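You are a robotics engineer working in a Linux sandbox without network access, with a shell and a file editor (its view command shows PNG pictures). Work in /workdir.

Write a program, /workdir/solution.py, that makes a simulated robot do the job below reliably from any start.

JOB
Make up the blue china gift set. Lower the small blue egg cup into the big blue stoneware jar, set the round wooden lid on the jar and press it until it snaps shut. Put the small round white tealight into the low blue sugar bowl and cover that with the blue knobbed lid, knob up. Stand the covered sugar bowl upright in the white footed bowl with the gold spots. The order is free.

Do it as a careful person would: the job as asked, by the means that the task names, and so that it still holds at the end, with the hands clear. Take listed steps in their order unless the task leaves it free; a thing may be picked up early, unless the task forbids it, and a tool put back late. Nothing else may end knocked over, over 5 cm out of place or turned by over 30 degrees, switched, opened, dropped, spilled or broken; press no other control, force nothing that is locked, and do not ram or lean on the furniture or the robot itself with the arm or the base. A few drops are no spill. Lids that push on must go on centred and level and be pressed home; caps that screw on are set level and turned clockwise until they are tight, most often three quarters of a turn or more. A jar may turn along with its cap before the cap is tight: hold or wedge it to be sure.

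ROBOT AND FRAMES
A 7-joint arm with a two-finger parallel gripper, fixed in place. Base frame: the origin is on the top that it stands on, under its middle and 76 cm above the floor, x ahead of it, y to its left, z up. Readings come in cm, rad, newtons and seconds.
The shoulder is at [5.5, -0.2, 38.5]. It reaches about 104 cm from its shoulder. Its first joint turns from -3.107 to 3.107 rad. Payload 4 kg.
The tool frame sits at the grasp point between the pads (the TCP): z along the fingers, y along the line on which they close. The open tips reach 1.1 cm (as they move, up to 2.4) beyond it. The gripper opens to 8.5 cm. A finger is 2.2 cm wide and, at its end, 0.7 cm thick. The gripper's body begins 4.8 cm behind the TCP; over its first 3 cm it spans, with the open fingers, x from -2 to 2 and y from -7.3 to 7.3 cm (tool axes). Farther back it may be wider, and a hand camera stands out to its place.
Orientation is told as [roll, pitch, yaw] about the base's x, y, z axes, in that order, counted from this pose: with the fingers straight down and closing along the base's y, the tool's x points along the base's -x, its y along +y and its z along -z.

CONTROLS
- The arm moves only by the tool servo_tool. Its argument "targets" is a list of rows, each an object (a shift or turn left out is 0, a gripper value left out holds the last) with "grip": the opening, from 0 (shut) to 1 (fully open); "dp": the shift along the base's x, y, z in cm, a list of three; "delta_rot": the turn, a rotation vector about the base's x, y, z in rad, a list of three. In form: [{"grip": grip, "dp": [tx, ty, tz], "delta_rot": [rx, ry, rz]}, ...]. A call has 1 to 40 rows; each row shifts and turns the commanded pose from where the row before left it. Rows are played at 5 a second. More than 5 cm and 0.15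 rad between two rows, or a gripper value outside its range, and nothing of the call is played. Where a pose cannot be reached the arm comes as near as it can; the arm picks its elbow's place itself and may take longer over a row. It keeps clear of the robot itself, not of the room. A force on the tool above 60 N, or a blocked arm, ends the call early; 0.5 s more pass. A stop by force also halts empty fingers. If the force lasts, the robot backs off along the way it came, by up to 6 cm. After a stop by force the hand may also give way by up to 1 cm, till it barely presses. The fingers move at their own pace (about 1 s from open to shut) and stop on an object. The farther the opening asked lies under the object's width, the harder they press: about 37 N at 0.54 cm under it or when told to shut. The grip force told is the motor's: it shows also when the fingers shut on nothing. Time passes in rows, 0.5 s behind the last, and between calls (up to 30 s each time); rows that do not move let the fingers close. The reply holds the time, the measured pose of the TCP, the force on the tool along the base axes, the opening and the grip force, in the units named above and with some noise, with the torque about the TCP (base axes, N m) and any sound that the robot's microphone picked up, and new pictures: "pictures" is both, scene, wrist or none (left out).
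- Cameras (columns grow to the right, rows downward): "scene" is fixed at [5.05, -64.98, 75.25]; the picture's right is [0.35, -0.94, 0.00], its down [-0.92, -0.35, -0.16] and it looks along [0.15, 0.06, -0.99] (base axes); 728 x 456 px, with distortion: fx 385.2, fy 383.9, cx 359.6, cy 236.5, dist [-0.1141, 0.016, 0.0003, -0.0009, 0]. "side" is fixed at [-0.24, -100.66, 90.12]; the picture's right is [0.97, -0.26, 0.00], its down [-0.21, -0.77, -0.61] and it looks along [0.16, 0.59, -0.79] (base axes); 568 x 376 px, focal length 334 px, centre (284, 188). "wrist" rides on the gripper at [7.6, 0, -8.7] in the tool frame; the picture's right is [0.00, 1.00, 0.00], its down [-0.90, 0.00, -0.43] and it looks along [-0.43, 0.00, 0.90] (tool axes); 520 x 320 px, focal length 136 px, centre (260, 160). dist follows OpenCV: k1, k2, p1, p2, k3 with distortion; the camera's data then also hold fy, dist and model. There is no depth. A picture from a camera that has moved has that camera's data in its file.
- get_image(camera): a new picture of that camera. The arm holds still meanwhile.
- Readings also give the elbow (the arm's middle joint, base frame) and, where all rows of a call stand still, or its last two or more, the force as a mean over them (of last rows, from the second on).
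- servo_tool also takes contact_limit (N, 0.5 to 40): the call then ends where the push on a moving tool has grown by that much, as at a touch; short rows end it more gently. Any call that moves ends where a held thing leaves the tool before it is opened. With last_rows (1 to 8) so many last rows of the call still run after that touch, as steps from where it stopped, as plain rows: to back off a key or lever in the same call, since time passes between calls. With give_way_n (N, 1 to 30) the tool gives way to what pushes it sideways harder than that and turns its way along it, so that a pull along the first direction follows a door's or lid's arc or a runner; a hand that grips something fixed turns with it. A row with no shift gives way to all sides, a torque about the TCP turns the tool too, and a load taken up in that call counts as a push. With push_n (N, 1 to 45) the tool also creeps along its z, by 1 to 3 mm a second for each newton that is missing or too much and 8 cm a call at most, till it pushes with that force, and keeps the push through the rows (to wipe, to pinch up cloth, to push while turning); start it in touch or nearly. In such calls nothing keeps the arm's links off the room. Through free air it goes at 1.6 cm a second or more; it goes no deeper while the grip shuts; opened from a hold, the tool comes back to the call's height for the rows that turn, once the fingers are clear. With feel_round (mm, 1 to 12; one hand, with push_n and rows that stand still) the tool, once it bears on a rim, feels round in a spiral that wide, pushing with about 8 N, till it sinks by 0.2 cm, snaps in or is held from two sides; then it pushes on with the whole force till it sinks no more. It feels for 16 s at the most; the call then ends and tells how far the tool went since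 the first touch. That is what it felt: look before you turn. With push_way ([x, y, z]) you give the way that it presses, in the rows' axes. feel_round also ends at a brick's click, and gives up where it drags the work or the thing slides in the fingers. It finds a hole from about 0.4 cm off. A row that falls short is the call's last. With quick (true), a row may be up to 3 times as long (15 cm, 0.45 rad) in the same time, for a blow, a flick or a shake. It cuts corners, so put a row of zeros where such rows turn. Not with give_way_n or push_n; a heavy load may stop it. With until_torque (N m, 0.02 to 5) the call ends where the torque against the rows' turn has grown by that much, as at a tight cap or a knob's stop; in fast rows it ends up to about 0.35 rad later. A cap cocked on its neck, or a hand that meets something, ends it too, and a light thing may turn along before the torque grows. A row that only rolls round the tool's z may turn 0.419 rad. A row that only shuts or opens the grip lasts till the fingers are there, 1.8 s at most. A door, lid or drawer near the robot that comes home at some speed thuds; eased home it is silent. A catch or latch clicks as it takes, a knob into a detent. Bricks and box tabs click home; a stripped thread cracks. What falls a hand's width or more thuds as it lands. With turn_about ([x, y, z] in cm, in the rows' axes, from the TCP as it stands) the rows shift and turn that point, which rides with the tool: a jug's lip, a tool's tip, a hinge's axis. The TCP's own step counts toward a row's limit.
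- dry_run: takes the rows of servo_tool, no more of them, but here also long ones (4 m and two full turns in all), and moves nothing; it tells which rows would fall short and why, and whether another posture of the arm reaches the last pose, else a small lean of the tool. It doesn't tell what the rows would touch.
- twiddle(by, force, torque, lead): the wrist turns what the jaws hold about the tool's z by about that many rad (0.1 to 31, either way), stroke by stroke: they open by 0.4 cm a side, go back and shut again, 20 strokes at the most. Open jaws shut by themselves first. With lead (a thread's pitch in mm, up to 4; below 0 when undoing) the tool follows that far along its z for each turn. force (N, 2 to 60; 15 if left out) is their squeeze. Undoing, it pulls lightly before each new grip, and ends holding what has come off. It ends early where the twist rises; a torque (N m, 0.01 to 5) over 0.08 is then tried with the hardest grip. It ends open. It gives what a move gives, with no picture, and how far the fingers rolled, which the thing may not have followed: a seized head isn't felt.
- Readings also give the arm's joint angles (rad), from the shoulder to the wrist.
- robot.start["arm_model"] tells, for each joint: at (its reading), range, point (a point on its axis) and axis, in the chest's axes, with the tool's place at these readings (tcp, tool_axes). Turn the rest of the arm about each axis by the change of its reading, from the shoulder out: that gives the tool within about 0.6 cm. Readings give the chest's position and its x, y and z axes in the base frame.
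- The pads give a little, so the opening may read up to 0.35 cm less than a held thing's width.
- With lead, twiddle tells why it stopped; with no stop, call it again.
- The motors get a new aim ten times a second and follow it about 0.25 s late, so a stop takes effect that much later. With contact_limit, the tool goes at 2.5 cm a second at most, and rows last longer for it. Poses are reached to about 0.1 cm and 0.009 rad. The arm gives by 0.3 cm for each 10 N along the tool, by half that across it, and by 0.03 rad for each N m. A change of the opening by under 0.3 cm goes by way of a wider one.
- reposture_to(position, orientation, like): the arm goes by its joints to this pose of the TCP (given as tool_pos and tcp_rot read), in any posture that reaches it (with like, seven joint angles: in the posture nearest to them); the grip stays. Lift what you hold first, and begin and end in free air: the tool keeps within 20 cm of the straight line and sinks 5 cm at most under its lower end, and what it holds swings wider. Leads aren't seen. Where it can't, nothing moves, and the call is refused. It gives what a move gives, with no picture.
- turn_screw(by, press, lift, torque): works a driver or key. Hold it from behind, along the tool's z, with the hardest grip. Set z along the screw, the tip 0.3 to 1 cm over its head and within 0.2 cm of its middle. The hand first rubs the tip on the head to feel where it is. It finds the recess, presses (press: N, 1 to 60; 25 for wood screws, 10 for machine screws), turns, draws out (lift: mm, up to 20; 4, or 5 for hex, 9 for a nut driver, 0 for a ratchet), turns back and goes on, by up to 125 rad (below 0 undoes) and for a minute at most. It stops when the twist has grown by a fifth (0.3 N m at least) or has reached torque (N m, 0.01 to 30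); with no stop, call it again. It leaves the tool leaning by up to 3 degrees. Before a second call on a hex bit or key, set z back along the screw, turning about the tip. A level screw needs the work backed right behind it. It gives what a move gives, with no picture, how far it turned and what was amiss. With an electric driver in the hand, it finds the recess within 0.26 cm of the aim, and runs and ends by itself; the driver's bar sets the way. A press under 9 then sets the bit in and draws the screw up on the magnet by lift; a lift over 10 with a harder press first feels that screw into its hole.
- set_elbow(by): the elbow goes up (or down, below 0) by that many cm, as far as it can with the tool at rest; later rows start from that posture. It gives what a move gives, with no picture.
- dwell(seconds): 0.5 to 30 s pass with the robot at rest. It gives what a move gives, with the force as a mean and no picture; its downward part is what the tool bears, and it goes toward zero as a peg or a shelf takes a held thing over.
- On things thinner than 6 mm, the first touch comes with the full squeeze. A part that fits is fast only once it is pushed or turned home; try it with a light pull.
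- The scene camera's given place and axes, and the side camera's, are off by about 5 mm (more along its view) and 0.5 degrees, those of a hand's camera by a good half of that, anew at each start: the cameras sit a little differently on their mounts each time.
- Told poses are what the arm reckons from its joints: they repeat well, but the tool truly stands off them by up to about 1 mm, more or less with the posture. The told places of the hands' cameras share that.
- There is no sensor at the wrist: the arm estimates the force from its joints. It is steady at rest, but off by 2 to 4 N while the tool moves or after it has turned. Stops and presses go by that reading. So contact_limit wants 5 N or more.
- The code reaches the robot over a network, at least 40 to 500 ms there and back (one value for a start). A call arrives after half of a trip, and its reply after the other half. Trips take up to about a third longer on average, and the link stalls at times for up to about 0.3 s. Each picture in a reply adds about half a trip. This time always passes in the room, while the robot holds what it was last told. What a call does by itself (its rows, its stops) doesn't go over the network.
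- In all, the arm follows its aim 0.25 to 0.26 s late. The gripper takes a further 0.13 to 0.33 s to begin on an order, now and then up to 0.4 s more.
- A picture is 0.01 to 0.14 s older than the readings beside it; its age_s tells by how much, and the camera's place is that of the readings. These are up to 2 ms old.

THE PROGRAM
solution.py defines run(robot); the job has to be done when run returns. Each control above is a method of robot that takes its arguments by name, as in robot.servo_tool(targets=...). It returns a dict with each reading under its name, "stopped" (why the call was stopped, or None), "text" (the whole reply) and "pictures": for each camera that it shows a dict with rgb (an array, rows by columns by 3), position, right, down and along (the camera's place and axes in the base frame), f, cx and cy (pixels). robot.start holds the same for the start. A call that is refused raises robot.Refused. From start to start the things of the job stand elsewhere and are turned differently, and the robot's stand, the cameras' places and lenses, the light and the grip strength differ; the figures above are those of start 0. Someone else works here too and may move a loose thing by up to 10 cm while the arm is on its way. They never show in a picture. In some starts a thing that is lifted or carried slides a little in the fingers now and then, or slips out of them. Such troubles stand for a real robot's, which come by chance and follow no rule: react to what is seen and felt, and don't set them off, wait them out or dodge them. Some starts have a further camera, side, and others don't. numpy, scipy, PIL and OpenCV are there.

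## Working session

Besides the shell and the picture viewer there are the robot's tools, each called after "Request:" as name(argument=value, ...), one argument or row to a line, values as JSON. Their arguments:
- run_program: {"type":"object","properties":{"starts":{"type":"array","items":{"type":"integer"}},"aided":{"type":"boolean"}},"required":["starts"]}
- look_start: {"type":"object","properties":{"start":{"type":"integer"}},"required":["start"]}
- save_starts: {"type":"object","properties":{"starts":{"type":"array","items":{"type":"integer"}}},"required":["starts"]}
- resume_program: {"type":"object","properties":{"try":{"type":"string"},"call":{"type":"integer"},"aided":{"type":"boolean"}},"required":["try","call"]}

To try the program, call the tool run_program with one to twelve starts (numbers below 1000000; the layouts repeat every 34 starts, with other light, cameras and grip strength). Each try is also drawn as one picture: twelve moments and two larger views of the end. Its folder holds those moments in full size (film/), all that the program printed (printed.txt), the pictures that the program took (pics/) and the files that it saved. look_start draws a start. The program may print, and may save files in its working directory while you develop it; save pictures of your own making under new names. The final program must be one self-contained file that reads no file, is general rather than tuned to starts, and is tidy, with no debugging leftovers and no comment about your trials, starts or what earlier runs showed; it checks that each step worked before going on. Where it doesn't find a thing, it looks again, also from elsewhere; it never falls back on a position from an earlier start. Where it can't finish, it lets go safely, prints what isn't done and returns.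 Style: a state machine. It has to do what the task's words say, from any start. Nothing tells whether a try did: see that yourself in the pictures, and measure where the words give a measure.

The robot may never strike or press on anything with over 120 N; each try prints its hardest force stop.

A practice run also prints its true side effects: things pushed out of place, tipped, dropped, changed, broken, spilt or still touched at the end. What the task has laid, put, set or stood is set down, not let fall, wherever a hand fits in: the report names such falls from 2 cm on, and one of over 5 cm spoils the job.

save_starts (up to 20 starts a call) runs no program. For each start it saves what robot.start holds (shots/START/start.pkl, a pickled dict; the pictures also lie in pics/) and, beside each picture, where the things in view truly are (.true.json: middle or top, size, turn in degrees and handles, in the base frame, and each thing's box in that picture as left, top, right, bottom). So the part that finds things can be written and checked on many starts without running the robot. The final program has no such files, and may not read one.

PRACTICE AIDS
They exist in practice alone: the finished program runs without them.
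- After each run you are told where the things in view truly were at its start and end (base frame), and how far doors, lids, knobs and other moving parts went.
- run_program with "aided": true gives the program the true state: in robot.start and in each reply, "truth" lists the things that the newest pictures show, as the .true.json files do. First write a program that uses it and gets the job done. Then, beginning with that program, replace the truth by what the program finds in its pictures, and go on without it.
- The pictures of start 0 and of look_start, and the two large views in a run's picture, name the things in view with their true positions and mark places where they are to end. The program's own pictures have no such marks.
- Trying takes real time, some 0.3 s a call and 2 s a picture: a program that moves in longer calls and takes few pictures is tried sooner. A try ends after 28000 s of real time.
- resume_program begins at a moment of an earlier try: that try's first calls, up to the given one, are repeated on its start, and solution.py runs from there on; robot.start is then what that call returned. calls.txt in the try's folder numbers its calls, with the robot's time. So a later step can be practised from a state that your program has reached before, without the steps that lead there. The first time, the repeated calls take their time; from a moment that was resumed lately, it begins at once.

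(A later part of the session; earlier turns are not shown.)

```bash
cd /workdir && wc -l src/*.py dev/debug.py && cat runs/013_start0/log.txt | head -300
```

```text
   85 src/a_head.py
  113 src/b_shapes.py
  172 src/c_view.py
   98 src/d_fit.py
  229 src/e_room.py
  173 src/f_arm.py
  770 src/g_job.py
   51 dev/debug.py
 1691 total
== SURVEY None cpu 0
     #1 servo 32  t 10.1 [33.38, -21.9, 23.96] F [-1.8, 1.3, 2.3] gap 0.0  
   pic 3 wrist
     #3 servo 16  t 14.8 [25.54, -28.99, 23.12] F [-1.2, 2.5, 2.1] gap 0.0  
   pic 4 wrist
     #5 servo 16  t 19.3 [19.13, -33.08, 23.04] F [0.8, 0.4, 1.0] gap 0.0  
   pic 5 wrist
     #7 servo 13  t 23.4 [15.7, -41.81, 23.04] F [-1.7, 1.6, 2.3] gap 0.0  
   pic 6 wrist
     #9 servo 13  t 27.4 [12.28, -50.25, 22.96] F [-1.5, 1.3, 2.0] gap 0.0  
   pic 7 wrist
     #11 servo 15  t 31.8 [8.95, -58.89, 23.01] F [-1.8, 0.9, 3.3] gap 0.0  
   pic 8 wrist
     #13 servo 14  t 36.0 [5.47, -63.04, 23.0] F [1.5, 0.0, 0.3] gap 0.0  
   pic 9 wrist
     #15 servo 14  t 40.2 [2.68, -62.9, 22.99] F [-0.4, 1.6, 2.5] gap 0.0  
   pic 10 wrist
   search True merit 0.61 view 1.00 jar [  4.18 -49.94   6.12] tilt 0.0 | err [-0.02  0.06  0.02] true tilt 0
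   search True merit 0.86 view 1.00 footed bowl [  2.21 -76.16   3.4 ] tilt 0.0 | err [-0.09  0.04  0.  ] true tilt 0
   search True merit 0.87 view 1.00 sugar bowl [ 23.57 -68.38   3.27] tilt 0.0 | err [-0.03  0.02 -0.03] true tilt 0
   search True merit 0.73 view 1.00 wooden lid [ 20.03 -34.96   1.35] tilt 0.0 | err [ 0.03  0.04 -0.05] true tilt 0
   search True merit 0.84 view 1.00 knobbed lid [ 21.59 -50.59   1.8 ] tilt 0.0 | err [-0.01  0.01  0.  ] true tilt 0
   search True merit 0.71 view 1.00 egg cup [ 25.59 -16.01   3.1 ] tilt 0.0 | err [0.09 0.09 0.  ] true tilt 0
   search True merit 1.06 view 1.00 tealight [  7.62 -61.55   0.85] tilt 0.0 | err [-0.08 -0.05 -0.05] true tilt 0
   pic 11 scene
   pic 12 side
== CHOOSE None cpu 21
== GRASP tealight cpu 21
   plan [  7.62 -61.55   2.69] att [0.   0.   0.85] 
     #19 servo 7  t 61.1 [7.56, -61.54, 17.57] F [-2.9, 0.5, 1.9] gap 5.21  
   pic 13 wrist
   confirm True merit 1.04 view 1.00 tealight [  7.65 -61.46   0.85] tilt 0.0 | err [-0.05  0.04 -0.05] true tilt 0
     #21 servo 1  t 62.9 [7.65, -61.52, 17.56] F [-2.9, 0.1, 2.0] gap 5.21  
     #22 servo 30 L t 69.8 [7.68, -61.45, 2.53] F [1.3, 1.3, 1.0] gap 5.21  
     #23 servo 1  t 71.9 [7.67, -61.47, 2.52] F [0.6, 1.2, 1.1] gap 3.75  
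     #24 servo 1  t 73.0 [7.7, -61.43, 3.39] F [1.2, 1.1, 0.0] gap 3.75  
     #25 servo 1  t 74.0 [7.7, -61.44, 4.32] F [0.9, 0.9, 0.4] gap 3.75  
== CARRY tealight cpu 21
     #26 servo 7  t 76.3 [15.99, -67.64, 10.38] F [0.1, 1.6, 0.3] gap 3.75  
   pic 14 wrist
   confirm True merit 0.51 view 1.00 sugar bowl [ 23.56 -68.37   3.27] tilt 0.0 | err [-0.04  0.03 -0.03] true tilt 0
     #28 servo 4  t 78.6 [23.5, -68.39, 11.0] F [0.6, 1.3, 0.6] gap 3.75  
   pic 15 wrist
   missing False merit 0.48 view 0.56 sugar bowl [ 23.56 -68.37   3.27] tilt 0.0 | err [-0.04  0.03 -0.03] true tilt 0
== SET_DOWN tealight cpu 21
     #30 servo 1  t 80.3 [23.58, -68.35, 11.0] F [1.0, 0.8, 0.6] gap 3.75  
     #31 servo 1 L t 81.4 [23.58, -68.36, 11.14] F [0.1, 0.4, -1.1] gap 3.75  
     #32 servo 10 L t 84.2 [23.56, -68.37, 6.22] F [0.5, -1.1, 1.6] gap 3.75  
     #33 servo 6 L t 86.5 [23.61, -68.37, 5.16] F [-1.0, 1.0, 0.5] gap 3.75  
     #34 servo 1  t 88.0 [23.6, -68.39, 5.15] F [-1.4, 0.2, 0.4] gap 3.97  
     #35 servo 1  t 90.0 [23.61, -68.37, 5.15] F [-1.3, 0.9, 0.3] gap 2.83  
     #36 servo 9  t 92.7 [23.54, -68.37, 11.19] F [-1.1, 0.4, -1.6] gap 2.81  
== CHECK tealight cpu 21
     #37 servo 3  t 94.2 [16.94, -64.59, 15.79] F [-0.8, 1.0, -0.2] gap 2.81  
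   pic 16 wrist
     #39 servo 3  t 96.1 [22.91, -60.5, 15.9] F [-1.3, 0.9, -0.6] gap 2.81  
   pic 17 wrist
     #41 servo 5  t 98.6 [15.61, -73.9, 15.39] F [-0.1, 1.4, -1.7] gap 2.81  
   pic 18 wrist
   confirm True merit 0.77 view 1.00 sugar bowl [ 23.67 -68.28   3.27] tilt 0.0 | err [-0.03  0.02 -0.03] true tilt 0
   confirm True merit 0.58 view 1.00 tealight [ 23.71 -68.34   1.82] tilt 1.9 | err [ 0.01 -0.04  0.12] true tilt 0
   misfit [0.09 0.22 1.86]
== CHOOSE tealight cpu 22
== GRASP sugar bowl cpu 22
   plan [ 20.97 -65.7    7.33] att [-0.13 -0.09 -0.92] 
     #43 servo 13  t 103.3 [20.92, -65.66, 16.34] F [0.1, 0.2, -2.5] gap 2.81  
   pic 19 wrist
   confirm True merit 0.74 view 0.88 sugar bowl [ 23.62 -68.29   3.27] tilt 0.0 | err [-0.08  0.01 -0.03] true tilt 0
     #45 servo 1  t 104.9 [20.9, -65.67, 16.32] F [0.2, 0.4, -2.3] gap 2.81  
     #46 servo 18 L t 109.3 [20.98, -65.78, 7.33] F [0.6, 0.7, -0.5] gap 2.81  
     #47 servo 1  t 111.2 [20.86, -65.73, 7.31] F [-0.2, 0.8, -0.4] gap 0.73  
     #48 servo 1  t 112.4 [20.94, -65.69, 8.03] F [0.9, 1.0, -2.6] gap 0.73  
     #49 servo 1  t 113.6 [20.95, -65.68, 9.09] F [0.6, -0.5, -2.0] gap 0.68  
   pic 20 wrist
   confirm True merit 0.58 view 0.56 sugar bowl [ 23.52 -68.28   4.84] tilt 4.0 | err [-0.08 -0.08  0.04] true tilt 3
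== CARRY sugar bowl cpu 22
!! carry: the place is out of reach
== RECOVER sugar bowl cpu 22
     #51 servo 2  t 115.7 [18.51, -65.65, 9.69] F [1.0, 0.0, -2.3] gap 0.68  
     #52 servo 11 L t 118.6 [18.44, -65.76, 7.7] F [-1.9, -0.7, -1.4] gap 0.68 in row 10: the force on the tool changed 
     #53 servo 1  t 120.2 [18.43, -65.72, 7.69] F [-1.4, -0.9, 0.4] gap 2.24  
     #54 servo 8  t 122.7 [18.42, -65.68, 12.61] F [-1.0, 1.1, 0.4] gap 2.24  
     #55 servo 9  t 125.3 [18.43, -65.65, 29.01] F [0.1, 0.7, -0.7] gap 2.24  
     #56 repos 0  t 129.2 [16.81, -57.03, 30.01] F [-1.1, 0.1, 1.1] gap 2.24  
 = locate sugar bowl
     #57 servo 2  t 130.5 [19.35, -60.65, 25.51] F [-1.8, 0.6, 0.5] gap 2.24  
   pic 21 wrist
     #59 servo 4  t 132.7 [27.0, -62.19, 16.9] F [-1.1, 1.1, 1.1] gap 2.24  
   pic 22 wrist
     #61 servo 5  t 135.0 [13.02, -65.19, 15.03] F [-0.4, 0.6, -0.1] gap 2.24  
   pic 23 wrist
   search True merit 0.83 view 1.00 sugar bowl [ 21.02 -67.99   3.27] tilt 0.0 | err [-0.08  0.01 -0.03] true tilt 0
== CHOOSE sugar bowl cpu 37
== GRASP sugar bowl cpu 37
   plan [ 17.92 -65.92   7.33] att [-0.1  -0.12 -0.7 ] 
     #63 servo 5  t 152.1 [17.85, -65.94, 16.3] F [-0.4, 0.5, 1.1] gap 2.83  
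   pic 24 wrist
   confirm True merit 0.76 view 0.81 sugar bowl [ 21.02 -68.     3.27] tilt 0.0 | err [-0.08 -0.   -0.03] true tilt 0
     #65 servo 1  t 153.8 [17.95, -65.88, 16.35] F [-0.1, 0.7, 0.2] gap 2.83  
     #66 servo 19 L t 158.5 [17.94, -65.93, 7.39] F [-1.4, -0.5, 0.0] gap 2.83  
     #67 servo 1  t 160.2 [17.9, -65.9, 7.41] F [-2.7, -0.1, -0.2] gap 0.68  
     #68 servo 1  t 161.2 [17.98, -65.9, 8.16] F [-1.7, -0.6, -2.5] gap 0.68  
     #69 servo 1  t 162.2 [17.94, -65.86, 9.13] F [-1.3, -1.2, -3.3] gap 0.68  
   pic 25 wrist
   confirm True merit 0.67 view 0.56 sugar bowl [ 21.   -67.95   5.08] tilt 3.2 | err [-0.1  -0.05 -0.12] true tilt 3
== CARRY sugar bowl cpu 37
     #71 servo 9  t 165.8 [5.04, -68.99, 15.86] F [-0.1, 0.2, -1.5] gap 0.68  
   pic 26 wrist
   confirm True merit 0.85 view 0.81 footed bowl [  2.15 -76.22   3.4 ] tilt 0.0 | err [-0.15 -0.02  0.  ] true tilt 0
     #73 servo 5  t 169.1 [-0.7, -74.28, 16.41] F [-0.2, -0.8, -2.8] gap 0.68  
   pic 27 wrist
   confirm True merit 0.62 view 0.56 sugar bowl [  2.18 -76.1   12.22] tilt 0.7 | err [-0.12 -0.    0.02] true tilt 0
   missing False merit 0.71 view 0.50 footed bowl [  2.15 -76.22   3.4 ] tilt 0.0 | err [-0.15 -0.02  0.  ] true tilt 0
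== SET_DOWN sugar bowl cpu 37
     #75 servo 1  t 171.6 [-0.81, -74.54, 16.37] F [0.1, -0.2, -2.2] gap 0.68  
     #76 servo 1 L t 172.7 [-0.83, -74.52, 16.2] F [-0.1, -0.1, -2.5] gap 0.68  
     #77 servo 10 L t 175.6 [-0.82, -74.53, 11.68] F [-1.5, -0.2, -2.1] gap 0.68  
     #78 servo 15 L t 178.8 [-0.84, -74.54, 10.54] F [0.4, 0.2, -1.5] gap 0.68 in row 12: the force on the tool changed 
     #79 servo 1  t 180.2 [-0.84, -74.55, 10.55] F [0.2, 0.3, -0.1] gap 2.19  
     #80 servo 9  t 182.9 [-0.86, -74.54, 16.24] F [1.0, -0.2, -0.3] gap 2.19  
== CHECK sugar bowl cpu 37
     #81 servo 3  t 184.5 [5.49, -69.36, 16.13] F [1.1, 0.0, 0.2] gap 2.19  
   pic 28 wrist
     #83 servo 4  t 186.7 [11.08, -76.49, 19.57] F [-0.2, 0.0, 1.1] gap 2.19  
   pic 29 wrist
     #85 servo 5  t 189.3 [-1.99, -69.15, 16.49] F [-0.2, -0.7, 0.4] gap 2.19  
   pic 30 wrist
   missing True merit 0.00 view 1.00 footed bowl [  2.15 -76.22   3.4 ] tilt 0.0 | err [-0.15  0.08  0.  ] true tilt 0
   search False merit 0.00 view 1.00 footed bowl [  2.15 -76.22   3.4 ] tilt 0.0 | err [-0.15  0.08  0.  ] true tilt 0
   confirm False merit 0.00 view 1.00 footed bowl [  2.15 -76.22   3.4 ] tilt 0.0 | err [-0.15  0.08  0.  ] true tilt 0
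   search False merit 0.00 view 1.00 footed bowl [  2.15 -76.22   3.4 ] tilt 0.0 | err [-0.15  0.08  0.  ] true tilt 0
 = locate footed bowl
     #87 servo 3  t 191.9 [5.37, -69.45, 15.29] F [-0.5, -0.3, -0.1] gap 2.19  
   pic 31 wrist
     #89 servo 4  t 194.1 [11.26, -76.38, 19.64] F [0.6, -0.6, -0.1] gap 2.19  
   pic 32 wrist
     #91 servo 5  t 196.6 [-2.04, -69.19, 15.52] F [0.7, -0.1, 0.0] gap 2.19  
   pic 33 wrist
   search False merit 0.00 view 1.00 footed bowl [  2.15 -76.22   3.4 ] tilt 0.0 | err [-0.15  0.08  0.  ] true tilt 0
     #93 servo 15  t 201.2 [-14.11, -34.51, 32.01] F [-0.3, -1.4, 1.9] gap 0.0  
   pic 34 wrist
     #95 servo 14  t 205.4 [-14.35, -34.56, 32.05] F [0.9, 0.6, 0.9] gap 0.0  
   pic 35 wrist
     #97 servo 11  t 209.2 [0.22, -39.61, 32.06] F [2.3, -0.9, -2.1] gap 0.0  
   pic 36 wrist
     #99 servo 17  t 214.3 [19.06, -37.77, 32.08] F [-0.6, -0.1, 0.0] gap 0.0  
   pic 37 wrist
     #101 servo 17  t 219.1 [35.09, -27.46, 32.05] F [-0.9, 0.3, 1.1] gap 0.0  
   pic 38 wrist
     #103 servo 11  t 222.6 [44.46, -10.93, 32.06] F [-1.2, 0.0, 1.1] gap 0.0  
   pic 39 wrist
   pic 40 scene
   pic 41 side
     #107 servo 34  t 234.9 [-11.02, -92.34, 22.08] F [0.3, 0.0, 1.0] gap 0.0  
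   pic 42 wrist
     #109 servo 3  t 236.9 [-4.07, -93.37, 21.9] F [0.4, -0.3, 1.2] gap 0.0  
   pic 43 wrist
     #111 servo 5  t 239.3 [-17.94, -90.77, 22.03] F [-0.2, 0.3, 0.2] gap 0.0  
   pic 44 wrist
   search False merit 0.00 view 0.00 footed bowl [  2.15 -76.22   3.4 ] tilt 0.0 | err [-0.15  0.08  0.  ] true tilt 0
     #113 servo 2  t 241.7 [-11.75, -92.21, 21.97] F [0.7, 0.2, 1.2] gap 0.0  
   pic 45 wrist
     #115 servo 3  t 243.7 [-4.73, -93.27, 22.01] F [0.3, 0.4, 0.9] gap 0.0  
   pic 46 wrist
     #117 servo 5  t 246.9 [-18.93, -90.48, 21.96] F [0.2, -0.3, 1.6] gap 0.0  
   pic 47 wrist
   search False merit 0.00 view 0.00 footed bowl [  2.15 -76.22   3.4 ] tilt 0.0 | err [-0.15  0.08  0.  ] true tilt 0
     #119 servo 14  t 251.3 [-25.29, -53.51, 32.01] F [-0.5, 0.0, 0.9] gap 0.0  
   pic 48 wrist
     #121 servo 14  t 255.5 [-25.23, -53.58, 31.98] F [0.9, 0.2, 0.2] gap 0.0  
   pic 49 wrist
     #123 servo 11  t 259.1 [-3.03, -61.31, 31.97] F [2.3, -1.1, -2.8] gap 0.0  
   pic 50 wrist
     #125 servo 18  t 264.1 [26.3, -58.64, 32.02] F [-0.1, 0.5, 1.4] gap 0.0  
   pic 51 wrist
     #127 servo 17  t 269.6 [51.04, -42.48, 32.05] F [-0.2, 0.4, 1.1] gap 0.0  
   pic 52 wrist
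     #129 servo 11  t 273.3 [65.61, -17.04, 32.1] F [-0.9, 0.3, 1.6] gap 0.0  
   pic 53 wrist
   pic 54 scene
   pic 55 side
     #133 servo 26  t 284.4 [26.57, 17.28, 21.94] F [2.6, -0.1, -1.1] gap 0.0  
   pic 56 wrist
     #135 servo 3  t 286.4 [29.03, 9.78, 21.92] F [1.9, -1.3, -0.9] gap 0.0  
   pic 57 wrist
     #137 servo 6  t 289.1 [20.96, 27.97, 21.8] F [5.8, -7.3, -3.3] gap 0.0  
   pic 58 wrist
   search False merit 0.00 view 0.00 footed bowl [  2.15 -76.22   3.4 ] tilt 0.0 | err [-0.15  0.08  0.  ] true tilt 0
     #139 servo 12  t 291.3 [20.39, 28.15, 21.86] F [3.9, -1.3, -1.1] gap 0.0 in row 3: the arm was blocked (hand on s 
!! check: the arm was stopped on its way
== RECOVER sugar bowl cpu 45
     #140 servo 4  t 292.9 [20.41, 28.05, 29.08] F [2.3, -2.0, -0.6] gap 0.0  
     #141 repos 0  t 294.7 [20.29, 27.66, 28.66] F [2.9, -1.6, -1.6] gap 0.0 was blocked (forearm on something outsid 
!! recover: the arm did not take the new posture
== RECOVER sugar bowl cpu 45
     #142 servo 1  t 295.7 [20.28, 27.66, 29.03] F [2.7, -1.2, -2.9] gap 0.0  
     #143 repos 0  t 298.2 [20.34, 26.3, 28.96] F [3.1, -0.2, -1.6] gap 0.0 was blocked (forearm on something outsid 
!! recover: the arm did not take the new posture
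== RECOVER sugar bowl cpu 45
     #144 servo 1  t 299.2 [20.34, 26.3, 28.95] F [3.0, -0.2, -1.7] gap 0.0  
     #145 repos 0  t 301.3 [19.83, 25.83, 27.95] F [2.1, -0.9, -0.3] gap 0.0 was blocked (forearm on something outsid 
!! recover: the arm did not take the new posture
== RECOVER sugar bowl cpu 45
     #146 servo 1  t 302.4 [19.73, 25.88, 29.08] F [2.2, -1.2, -1.1] gap 0.0  
     #147 repos 0  t 304.0 [19.71, 25.73, 28.96] F [3.8, -1.4, -0.4] gap 0.0 was blocked (forearm on something outsid 
!! recover: the arm did not take the new posture
== FINISH sugar bowl cpu 45
     #148 servo 1  t 305.0 [19.7, 25.71, 28.95] F [4.0, -0.6, -0.5] gap 0.0  
     #149 repos 0  t 307.4 [19.88, 24.27, 28.99] F [3.4, -1.1, -0.7] gap 0.0 was blocked (forearm on something outsid 
!! finish: the arm did not take the new posture
!! Not done: the knobbed lid does not sit on the sugar bowl; the egg cup is not in the jar; the wooden lid is not pressed shut on the jar.
mount [-0.16  0.25 -0.   -0.   -0.   -0.  ]
```

```bash
cd /workdir && cat src/a_head.py src/b_shapes.py src/c_view.py
```

```text
"""Makes up the blue china gift set.

The things are found by fitting models of their shapes to the camera pictures.
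A state machine (class Job) then picks the next step from what it sees, does
it, and looks whether it worked. Lengths are in cm, angles in rad.
"""
import math
from collections import Counter, namedtuple
from enum import Enum, auto
from itertools import cycle, product

import cv2
import numpy as np
from scipy import ndimage, sparse
from scipy.sparse.csgraph import dijkstra
from scipy.spatial.transform import Rotation, Slerp

# ---------------------------------------------------------------- geometry

UP = np.array([0.0, 0.0, 1.0])
FLAT = np.array([1.0, 1.0, 0.0])
TOOL_DOWN = np.diag([-1.0, 1.0, -1.0])

Pose = namedtuple("Pose", "at axis")  # of a round thing: middle of its foot, and its own up


def norm(v):
    return np.linalg.norm(v, axis=-1)


def unit(v):
    return v / np.maximum(norm(v), 1e-9)[..., None]


def ramp(x, zero, one):
    return np.clip((x - zero) / (one - zero), 0, 1)


def wrap(angle):
    return (angle + math.pi) % math.tau - math.pi


def bearing(v):
    return math.atan2(v[1], v[0])


def toward(angle):
    return np.stack([np.cos(angle), np.sin(angle), np.zeros_like(angle)], -1)


def compass(count):
    return toward(np.arange(count) * math.tau / count)


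def between(a, b):
    return math.atan2(norm(np.cross(a, b)), a @ b)


def turn(vector):
    return cv2.Rodrigues(np.asarray(vector, float))[0]


def rotvec(R):
    return Rotation.from_matrix(R).as_rotvec()


def align(a, b):
    """The least turn that takes direction a to direction b."""
    axis = np.cross(a, b)
    if norm(axis) < 1e-6:
        axis = np.cross(a, np.eye(3)[np.argmin(np.abs(a))])
    return turn(unit(axis) * between(a, b))


def frame(z, x):
    """Tool axes with the given z, and x as near to the given one as can be."""
    z = unit(z)
    x = unit(x - z * (x @ z))
    return np.column_stack([x, np.cross(z, x), z])


def tip_reach(gap):
    """How far the fingertips stand beyond the TCP at this opening."""
    return math.sqrt(5.75 ** 2 - (gap / 2 - 0.565) ** 2) - 3.3


# ---------------------------------------------------------------- the things

class Shape:
    """A round thing, given by its section: (radius, height) from the foot round to the top."""

    GRAIN = 0.04

    def __init__(self, name, outside, inside, section):
        self.name, self.outside, self.inside = name, outside, inside
        self.section = np.array(section, float)
        self.radius, self.height = self.section.max(0)
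        self.mouth = self.section[self.section[:, 1] > self.height - 0.3, 0].min()
        self.waist = (self.section[0, 1] + self.height) / 2
        self.bound = norm(self.section - [0, self.waist]).max()
        way = unit(np.diff(self.section, axis=0))
        self.normals = way[:, ::-1] * [1, -1]
        self.convex = (self.normals[:-1] * way[1:]).sum(1) < 0
        cells = np.rint(self.section / self.GRAIN).astype(np.int32)
        self.solid = cv2.fillPoly(np.zeros(cells.max(0)[::-1] + 2, np.uint8), [cells], 1)

    def middle(self, pose):
        return pose.at + pose.axis * self.waist

    def top(self, pose):
        return pose.at + pose.axis * self.height

    def surface(self, pose):
        spokes = compass(24) @ align(UP, pose.axis).T
        return np.vstack([pose.at + r * spokes + z * pose.axis for r, z in self.section])

    def column(self, pose):
        """Middle, radius and top of the upright cylinder that holds the thing."""
        middle, points = self.middle(pose), self.surface(pose)
        return middle, norm((points - middle) * FLAT).max(), points[:, 2].max()

    def hides(self, pose, eye, points):
        """Which of the points the thing hides from the eye."""
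        rays = unit(eye - points)
        if norm(np.cross(self.middle(pose) - points, rays)).min() > self.bound:
            return np.zeros(len(points), bool)
        nearest = ((self.middle(pose) - points) * rays).sum(1)
        steps = np.maximum(nearest[:, None] + np.arange(-self.bound, self.bound, 0.2), 0.2)
        probes = (points - pose.at)[:, None] + steps[..., None] * rays[:, None]
        z = probes @ pose.axis
        r = norm(probes - z[..., None] * pose.axis)
        return ndimage.map_coordinates(self.solid, np.array([z, r]) / self.GRAIN, order=0).any(1)

    def outline(self, pose, eye):
        """Points on the contours that the eye sees, and their outward normals."""
        R = align(UP, pose.axis)
        e = (eye - pose.at) @ R
        spokes = compass(48)
        nr, nz = self.normals.T
        lean = nz * (e[2] - self.section[:-1, 1]) - nr * self.section[:-1, 0]
        facing = np.outer(spokes @ e, nr) + lean > 0
        i, j = np.nonzero((facing[:, 1:] != facing[:, :-1]) & self.convex)
        points = spokes[i] * self.section[j + 1, :1] + UP * self.section[j + 1, 1:]
        normals = unit(np.cross(np.cross(UP, spokes[i]), e - points))
        normals[facing[i, j]] *= -1
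        for k in np.flatnonzero(np.abs(lean) < np.abs(nr) * norm(e[:2])):
            a, b = self.section[k:k + 2]
            for side in (-1, 1):
                spoke = toward(bearing(e) + side * math.acos(-lean[k] / nr[k] / norm(e[:2])))
                length = norm(np.cross((b - a) @ [spoke, UP], unit(e - a @ [spoke, UP])))
                along = np.linspace(a, b, round(length / 0.6) + 2)[1:-1]
                points = np.vstack([points, along @ [spoke, UP]])
                normals = np.vstack([normals] + [nr[k] * spoke + nz[k] * UP] * len(along))
        points, normals = pose.at + points @ R.T, normals @ R.T
        seen = ~self.hides(pose, eye, points + 0.1 * normals)
        return points[seen], normals[seen]


EGG_CUP = Shape("egg cup", "blue", "grey", [
    (0, 0), (2.08, 0), (2.07, 0.28), (1.0, 1.2), (1.0, 2.0), (1.9, 2.9), (2.35, 4.2), (2.51, 6.1),
    (2.4, 6.2), (2.22, 6.17), (2.14, 6.1), (2.0, 4.2), (1.4, 3.2), (0, 2.8)])
JAR = Shape("jar", "blue", "grey", [
    (0, 0), (5.25, 0), (5.54, 0.33), (5.54, 12.03), (5.42, 12.24), (5.14, 12.17), (4.98, 11.98),
    (4.95, 0.4), (0, 0.4)])
WOODEN_LID = Shape("wooden lid", "wood", "wood", [
    (0, 0), (4.8, 0), (4.8, 0.85), (5.7, 0.9), (5.72, 2.53), (5.59, 2.68), (0, 2.7)])
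# The tealight's tin mirrors what is round it, so only its white top is modelled.
TEALIGHT = Shape("tealight", "white", "white", [(0, 1.42), (1.88, 1.42), (1.88, 1.5), (0, 1.5)])
SUGAR_BOWL = Shape("sugar bowl", "blue", "blue or white", [
    (0, 0), (2.79, 0), (2.8, 0.6), (3.63, 1.28), (4.3, 2.5), (4.46, 3.6), (4.26, 4.8), (3.9, 6.0),
    (3.94, 6.38), (3.81, 6.53), (3.56, 6.5), (3.48, 6.3), (3.9, 4.8), (4.0, 3.6), (3.4, 1.6),
    (2.3, 0.75), (0, 0.75)])
KNOB_LID = Shape("knobbed lid", "blue", "blue", [
    (0, 0), (3.22, 0), (3.2, 0.65), (3.81, 0.64), (3.92, 0.87), (3.8, 1.04), (2.2, 1.7), (0.6, 2.0),
    (0.6, 2.3), (0.93, 2.84), (0.85, 3.32), (0.54, 3.58), (0, 3.6)])
FOOTED_BOWL = Shape("footed bowl", "white", "spotted", [
    (0, 0), (2.8, 0), (2.0, 1.8), (3.8, 2.9), (5.5, 4.7), (6.6, 6.58), (6.43, 6.8), (6.22, 6.73),
    (5.1, 4.8), (3.5, 3.4), (0, 2.5)])
THINGS = (JAR, FOOTED_BOWL, SUGAR_BOWL, WOODEN_LID, KNOB_LID, EGG_CUP, TEALIGHT)

# Where each thing belongs: its holder, and the height of its foot over the holder's.
SEATS = {TEALIGHT: (SUGAR_BOWL, 0.75), SUGAR_BOWL: (FOOTED_BOWL, 3.05),
         KNOB_LID: (SUGAR_BOWL, 5.85), EGG_CUP: (JAR, 0.4), WOODEN_LID: (JAR, 11.35)}
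COVERS = {TEALIGHT: KNOB_LID, EGG_CUP: WOODEN_LID}

# A grip closes on a point (offset from the thing's axis, height over its foot) that lies depth
# behind the fingertips. Then the openings: on the thing, to come up to it, and to let it go.
Grip = namedtuple("Grip", "offset height depth width wide loose")
GRIPS = {TEALIGHT: Grip(0, 1.0, 0.6, 3.8, 5.2, 4.25),
         SUGAR_BOWL: Grip(3.72, 5.8, 0.9, 0.65, 2.8, 2.2),
         KNOB_LID: Grip(0, 2.95, 0.8, 1.95, 3.4, 2.8),
         EGG_CUP: Grip(2.15, 5.4, 0.85, 0.65, 2.0, 1.3)}
# Grips across a thing that has fallen over, to stand it up again.
RIGHTING_GRIPS = {TEALIGHT: [Grip(0, 0.75, 0.8, 3.8, 5.5, 5.0)],
                  SUGAR_BOWL: [Grip(0, 6.6, 0.7, 7.8, 8.5, 8.5), Grip(0, 0.2, 0.6, 5.6, 8.0, 8.0)],
                  KNOB_LID: [Grip(0, 0.87, 0.6, 7.8, 8.5, 8.5)],
                  EGG_CUP: [Grip(0, 4.6, 1.0, 4.8, 7.0, 6.0), Grip(0, 0.2, 0.8, 4.2, 6.0, 6.0)]}


# ---------------------------------------------------------------- pictures

TINT = np.array([[1, 0, -1], [1, -1, 0], [0, 0.7, 0]]).T  # RGB to two hues and a brightness


def hand_hulls(gap):
    """Convex parts, in tool axes, that cover the gripper as its own camera sees it."""
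    t, g = tip_reach(gap), gap / 2
    finger = [(1.1, g, t), (1.1, g + 0.75, t), (0.8, g + 1.4, t - 1.2), (1.1, g, t - 3.8),
              (1.1, g + 1.4, t - 3.8)]
    links = [(1.9, g, t - 3.9), (1.4, g + 3, t - 4.4), (1.4, 6.9, t - 8.6 - 0.15 * g),
             (1.4, 6.9, t - 11), (1.9, 0, -6.5), (1.9, 0, -10)]
    palm = [(2, 0, -4.8), (2, 1.5, -4.8), (3.8, 0, -9), (3, 3, -9)]
    return [np.vstack([np.multiply(part, [front, side, 1]) for front in (-1, 1)])
            for part in (finger, links, palm) for side in (-1, 1)]


def colour_classes(rgb):
    """How well each pixel fits each of the colours that matter, from 0 to 255."""
    red, green, blue = cv2.split(cv2.GaussianBlur(rgb.astype(np.float32), (0, 0), 0.6) + 8)
    warmth, redness = np.log(red / blue), np.log(red / green)
    bluish, cool = ramp(warmth, -0.1, -0.25), ramp(warmth, 0.55, 0.38)
    not_blue = ramp(warmth, -0.3, -0.15)
    classes = {
        "blue": bluish,
        "grey": cool * not_blue * ramp(green, 10, 60),
        "white": cool * not_blue * ramp(green, 85, 135),
        "blue or white": np.maximum(bluish, cool * ramp(green, 50, 100)),
        "spotted": not_blue * ramp(green, 70, 120),
        "wood": ramp(redness, 0.36, 0.26) * ramp(warmth, 0.1, 0.22) * ramp(green, 55, 105),
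        "table": ramp(redness, 0.2, 0.28) * ramp(warmth, 0.45, 0.65),
    }
    return {name: np.uint8(255 * share) for name, share in classes.items()}


class View:
    """One picture with its camera. A wrist picture also has the pose of the tool."""

    def __init__(self, picture, tool=None):
        self.picture, self.tool = picture, tool
        self.rgb = np.ascontiguousarray(picture["rgb"])
        self.classes = colour_classes(self.rgb)
        self.clear = np.pad(np.ones(np.subtract(self.rgb.shape[:2], 4), np.uint8), 2)
        self.mount(np.zeros(6))

    def mount(self, error):
        """Corrects the told place of the camera by a shift and a turn in tool axes."""
        R = np.eye(3) if self.tool is None else self.tool[1]
        told = np.column_stack([self.picture[k] for k in ("right", "down", "along")])
        self.eye = self.picture["position"] + R @ error[:3]
        self.axes = turn(R @ error[3:]) @ told

    def project(self, points):
        x, y, z = np.moveaxis((points - self.eye) @ self.axes, -1, 0)
        x, y = x / np.maximum(z, 0.01), y / np.maximum(z, 0.01)
        lens = self.picture
        if lens.get("dist") is not None:
            k1, k2, p1, p2, k3 = lens["dist"]
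            rr = np.minimum(x * x + y * y, 2.5)
            gain = 1 + k1 * rr + k2 * rr ** 2 + k3 * rr ** 3 + np.clip(2 * (p1 * y + p2 * x), -0.1, 0.1)
            x, y = x * gain + p2 * rr, y * gain + p1 * rr
        u, v = lens["cx"] + lens["f"] * x, lens["cy"] + lens.get("fy", lens["f"]) * y
        return np.clip(np.stack([u, v], -1) - 0.5, -9999, 9999).astype(np.float32)

    def read(self, image, pixels):
        return cv2.remap(image, pixels, None, cv2.INTER_LINEAR)

    def share(self, colour, pixels):
        return self.read(self.classes[colour], pixels) / 255

    def cover(self, points, margin=3):
        """Marks what lies behind a convex body as not seen."""
        hull = cv2.convexHull(np.rint(self.project(points)).astype(np.int32))
        cv2.fillConvexPoly(self.clear, hull, 0)
        cv2.polylines(self.clear, [hull], True, 0, 2 * margin)

    def bare_table(self):
        """The pixels that show the table's top: its colour, and no rougher than its grain."""
        square = np.ones((3, 3), np.uint8)
        shade = np.log(cv2.GaussianBlur(self.rgb[..., 1].astype(np.float32), (0, 0), 0.7) + 25)
        brown = cv2.erode(np.float32(self.classes["table"] > 60) * self.clear, square)
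        core = cv2.erode(brown, square)
        if not core.any():
            return np.uint8(core)
        steps = cv2.morphologyEx(shade, cv2.MORPH_GRADIENT, square) * core
        rough = cv2.blur(steps, (9, 9)) / (cv2.blur(core, (9, 9)) + 1e-6)
        bare = np.uint8(brown * (rough < 2 * np.percentile(rough[core > 0], 40)))
        bare = cv2.morphologyEx(bare, cv2.MORPH_OPEN, square, iterations=2)
        _, patches, sizes, _ = cv2.connectedComponentsWithStats(bare)
        return bare * (sizes[:, cv2.CC_STAT_AREA] > 300)[patches]

    def sees(self, points, others):
        """Which of the points are in the picture and not behind the hand or one of the others."""
        seen = self.read(self.clear, self.project(points)) > 0
        for other, pose in others.items():
            seen &= ~other.hides(pose, self.eye, points.reshape(-1, 3)).reshape(seen.shape)
        return seen

    def vote(self, shape, middles):
        """For places of a thing's middle: above 0 where its colour shows, below where another does."""
        pixels = np.rint(self.project(middles)).astype(int)
        u, v = np.clip(pixels, 0, np.subtract(self.clear.shape[::-1], 1)).T
        share = np.maximum(self.classes[shape.outside][v, u], self.classes[shape.inside][v, u]) / 255
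        return (share - 0.4) * self.clear[v, u] / norm(middles - self.eye)

    def match(self, shape, at, axis, slack, others):
        """For many places of a thing: how like it the picture is there, and how much is in view."""
        middle = at + axis * shape.waist
        distance = norm(middle - self.eye)[:, None, None]
        ray = unit(middle - self.eye)
        across = unit(np.cross(ray, [0.6, 0.8, 0.01]))
        spokes = compass(16)[:, :2] @ np.stack([across, np.cross(ray, across)], 1)
        outward = unit(spokes - ray[:, None] * shape.radius / distance)
        upward = outward @ axis
        sideways = outward - upward[..., None] * axis
        extent = np.stack([norm(sideways), upward], -1) @ shape.section.T
        r, z = np.moveaxis(shape.section[extent.argmax(-1)], -1, 0)[..., None]
        edge = at[:, None] + r * unit(sideways) + z * axis
        step = outward * np.maximum(slack, 1.5 * distance / self.picture["f"])
        mouth = (at + axis * shape.height)[:, None]
        mouth = mouth + compass(16) @ align(UP, axis).T * max(0.7 * shape.mouth, 0.3 * shape.radius)
        rings = edge - step, edge + 1.3 * step, (edge + middle[:, None]) / 2, mouth
        seen = [self.sees(ring, others) + 1e-6 for ring in rings]
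        rings = [self.project(ring) for ring in rings]
        own = [self.share(shape.outside, ring) for ring in rings]
        lining = [self.share(shape.inside, ring) for ring in rings]
        inner, _, body, _ = np.maximum(own, lining)
        tints = [np.log(self.read(self.rgb, ring) + 12.0) @ TINT for ring in rings[:2]]
        contrast = ramp(norm(tints[0] - tints[1]), 0.08, 0.35)
        steepness = -ray @ axis
        wall = z[..., 0] < 0.8 * shape.height
        glancing = wall * ramp(steepness, 0.65, 0.9)[:, None]  # there the glaze mirrors the table
        both = seen[0] * seen[1]
        trust = both * (1 - 0.8 * glancing)
        likeness = np.average(inner * contrast * (1 - 0.8 * own[1]), 1, trust) ** 1.3
        likeness *= np.average(body, 1, seen[2])
        likeness *= 1 - 0.8 * ramp(steepness, 0.2, 0.5) * (1 - np.average(lining[3], 1, seen[3]))
        likeness *= ramp(((own[0] * wall * trust).sum(1) + 0.4) / ((wall * trust).sum(1) + 0.4), -0.15, 0.4)
        return likeness, both.mean(1)

    def edges(self, points, normals, width, others):
        """Seeks edges within width of the points of a contour.

        Gives the points that have one, their normals scaled to pixels per cm,
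        and how many pixels outside of them the edge lies."""
        seen = self.sees((points + 0.2 * normals)[None], others)[0]
        if not seen.any():
            return points[seen], normals[seen], np.zeros(0)
        points, normals = points[seen], normals[seen]
        pixels = self.project(points)
        along = unit(self.project(points + 0.1 * np.cross(normals, unit(points - self.eye))) - pixels)
        across = along[:, ::-1] * [1, -1]
        scale = ((self.project(points + 0.1 * normals) - pixels) * across).sum(1, keepdims=True) * 10
        across, scale = across * np.sign(scale), np.abs(scale)
        span = np.clip(width * scale, 1.5, 20)
        offsets = np.arange(-int(4 * span.max()) - 6, int(4 * span.max()) + 7) / 3
        probes = pixels[:, None] + offsets[:, None] * across[:, None]
        colours = np.mean([self.read(self.rgb, np.float32(probes + shift * along[:, None]))
                           for shift in (-1, 0, 1)], 0)
        slope = norm(ndimage.gaussian_filter1d(colours @ TINT, 2.0, axis=1, order=1))
        before, here, after = slope[:, :-2], slope[:, 1:-1], slope[:, 2:]
        merit = here * (here > before) * (here >= after) * np.exp(-(offsets[1:-1] / span) ** 4)
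        best = np.arange(len(points)), merit.argmax(1)
        bend = np.maximum(2 * here - before - after, 1e-6)
        found = (offsets[1:-1] + (after - before) / bend / 6)[best]
        sharp = merit[best] > 0.6
        return points[sharp], (normals * scale)[sharp], found[sharp]

    def contours(self, shape, pose, width, others):
        return self.edges(*shape.outline(pose, self.eye), width, others)
```

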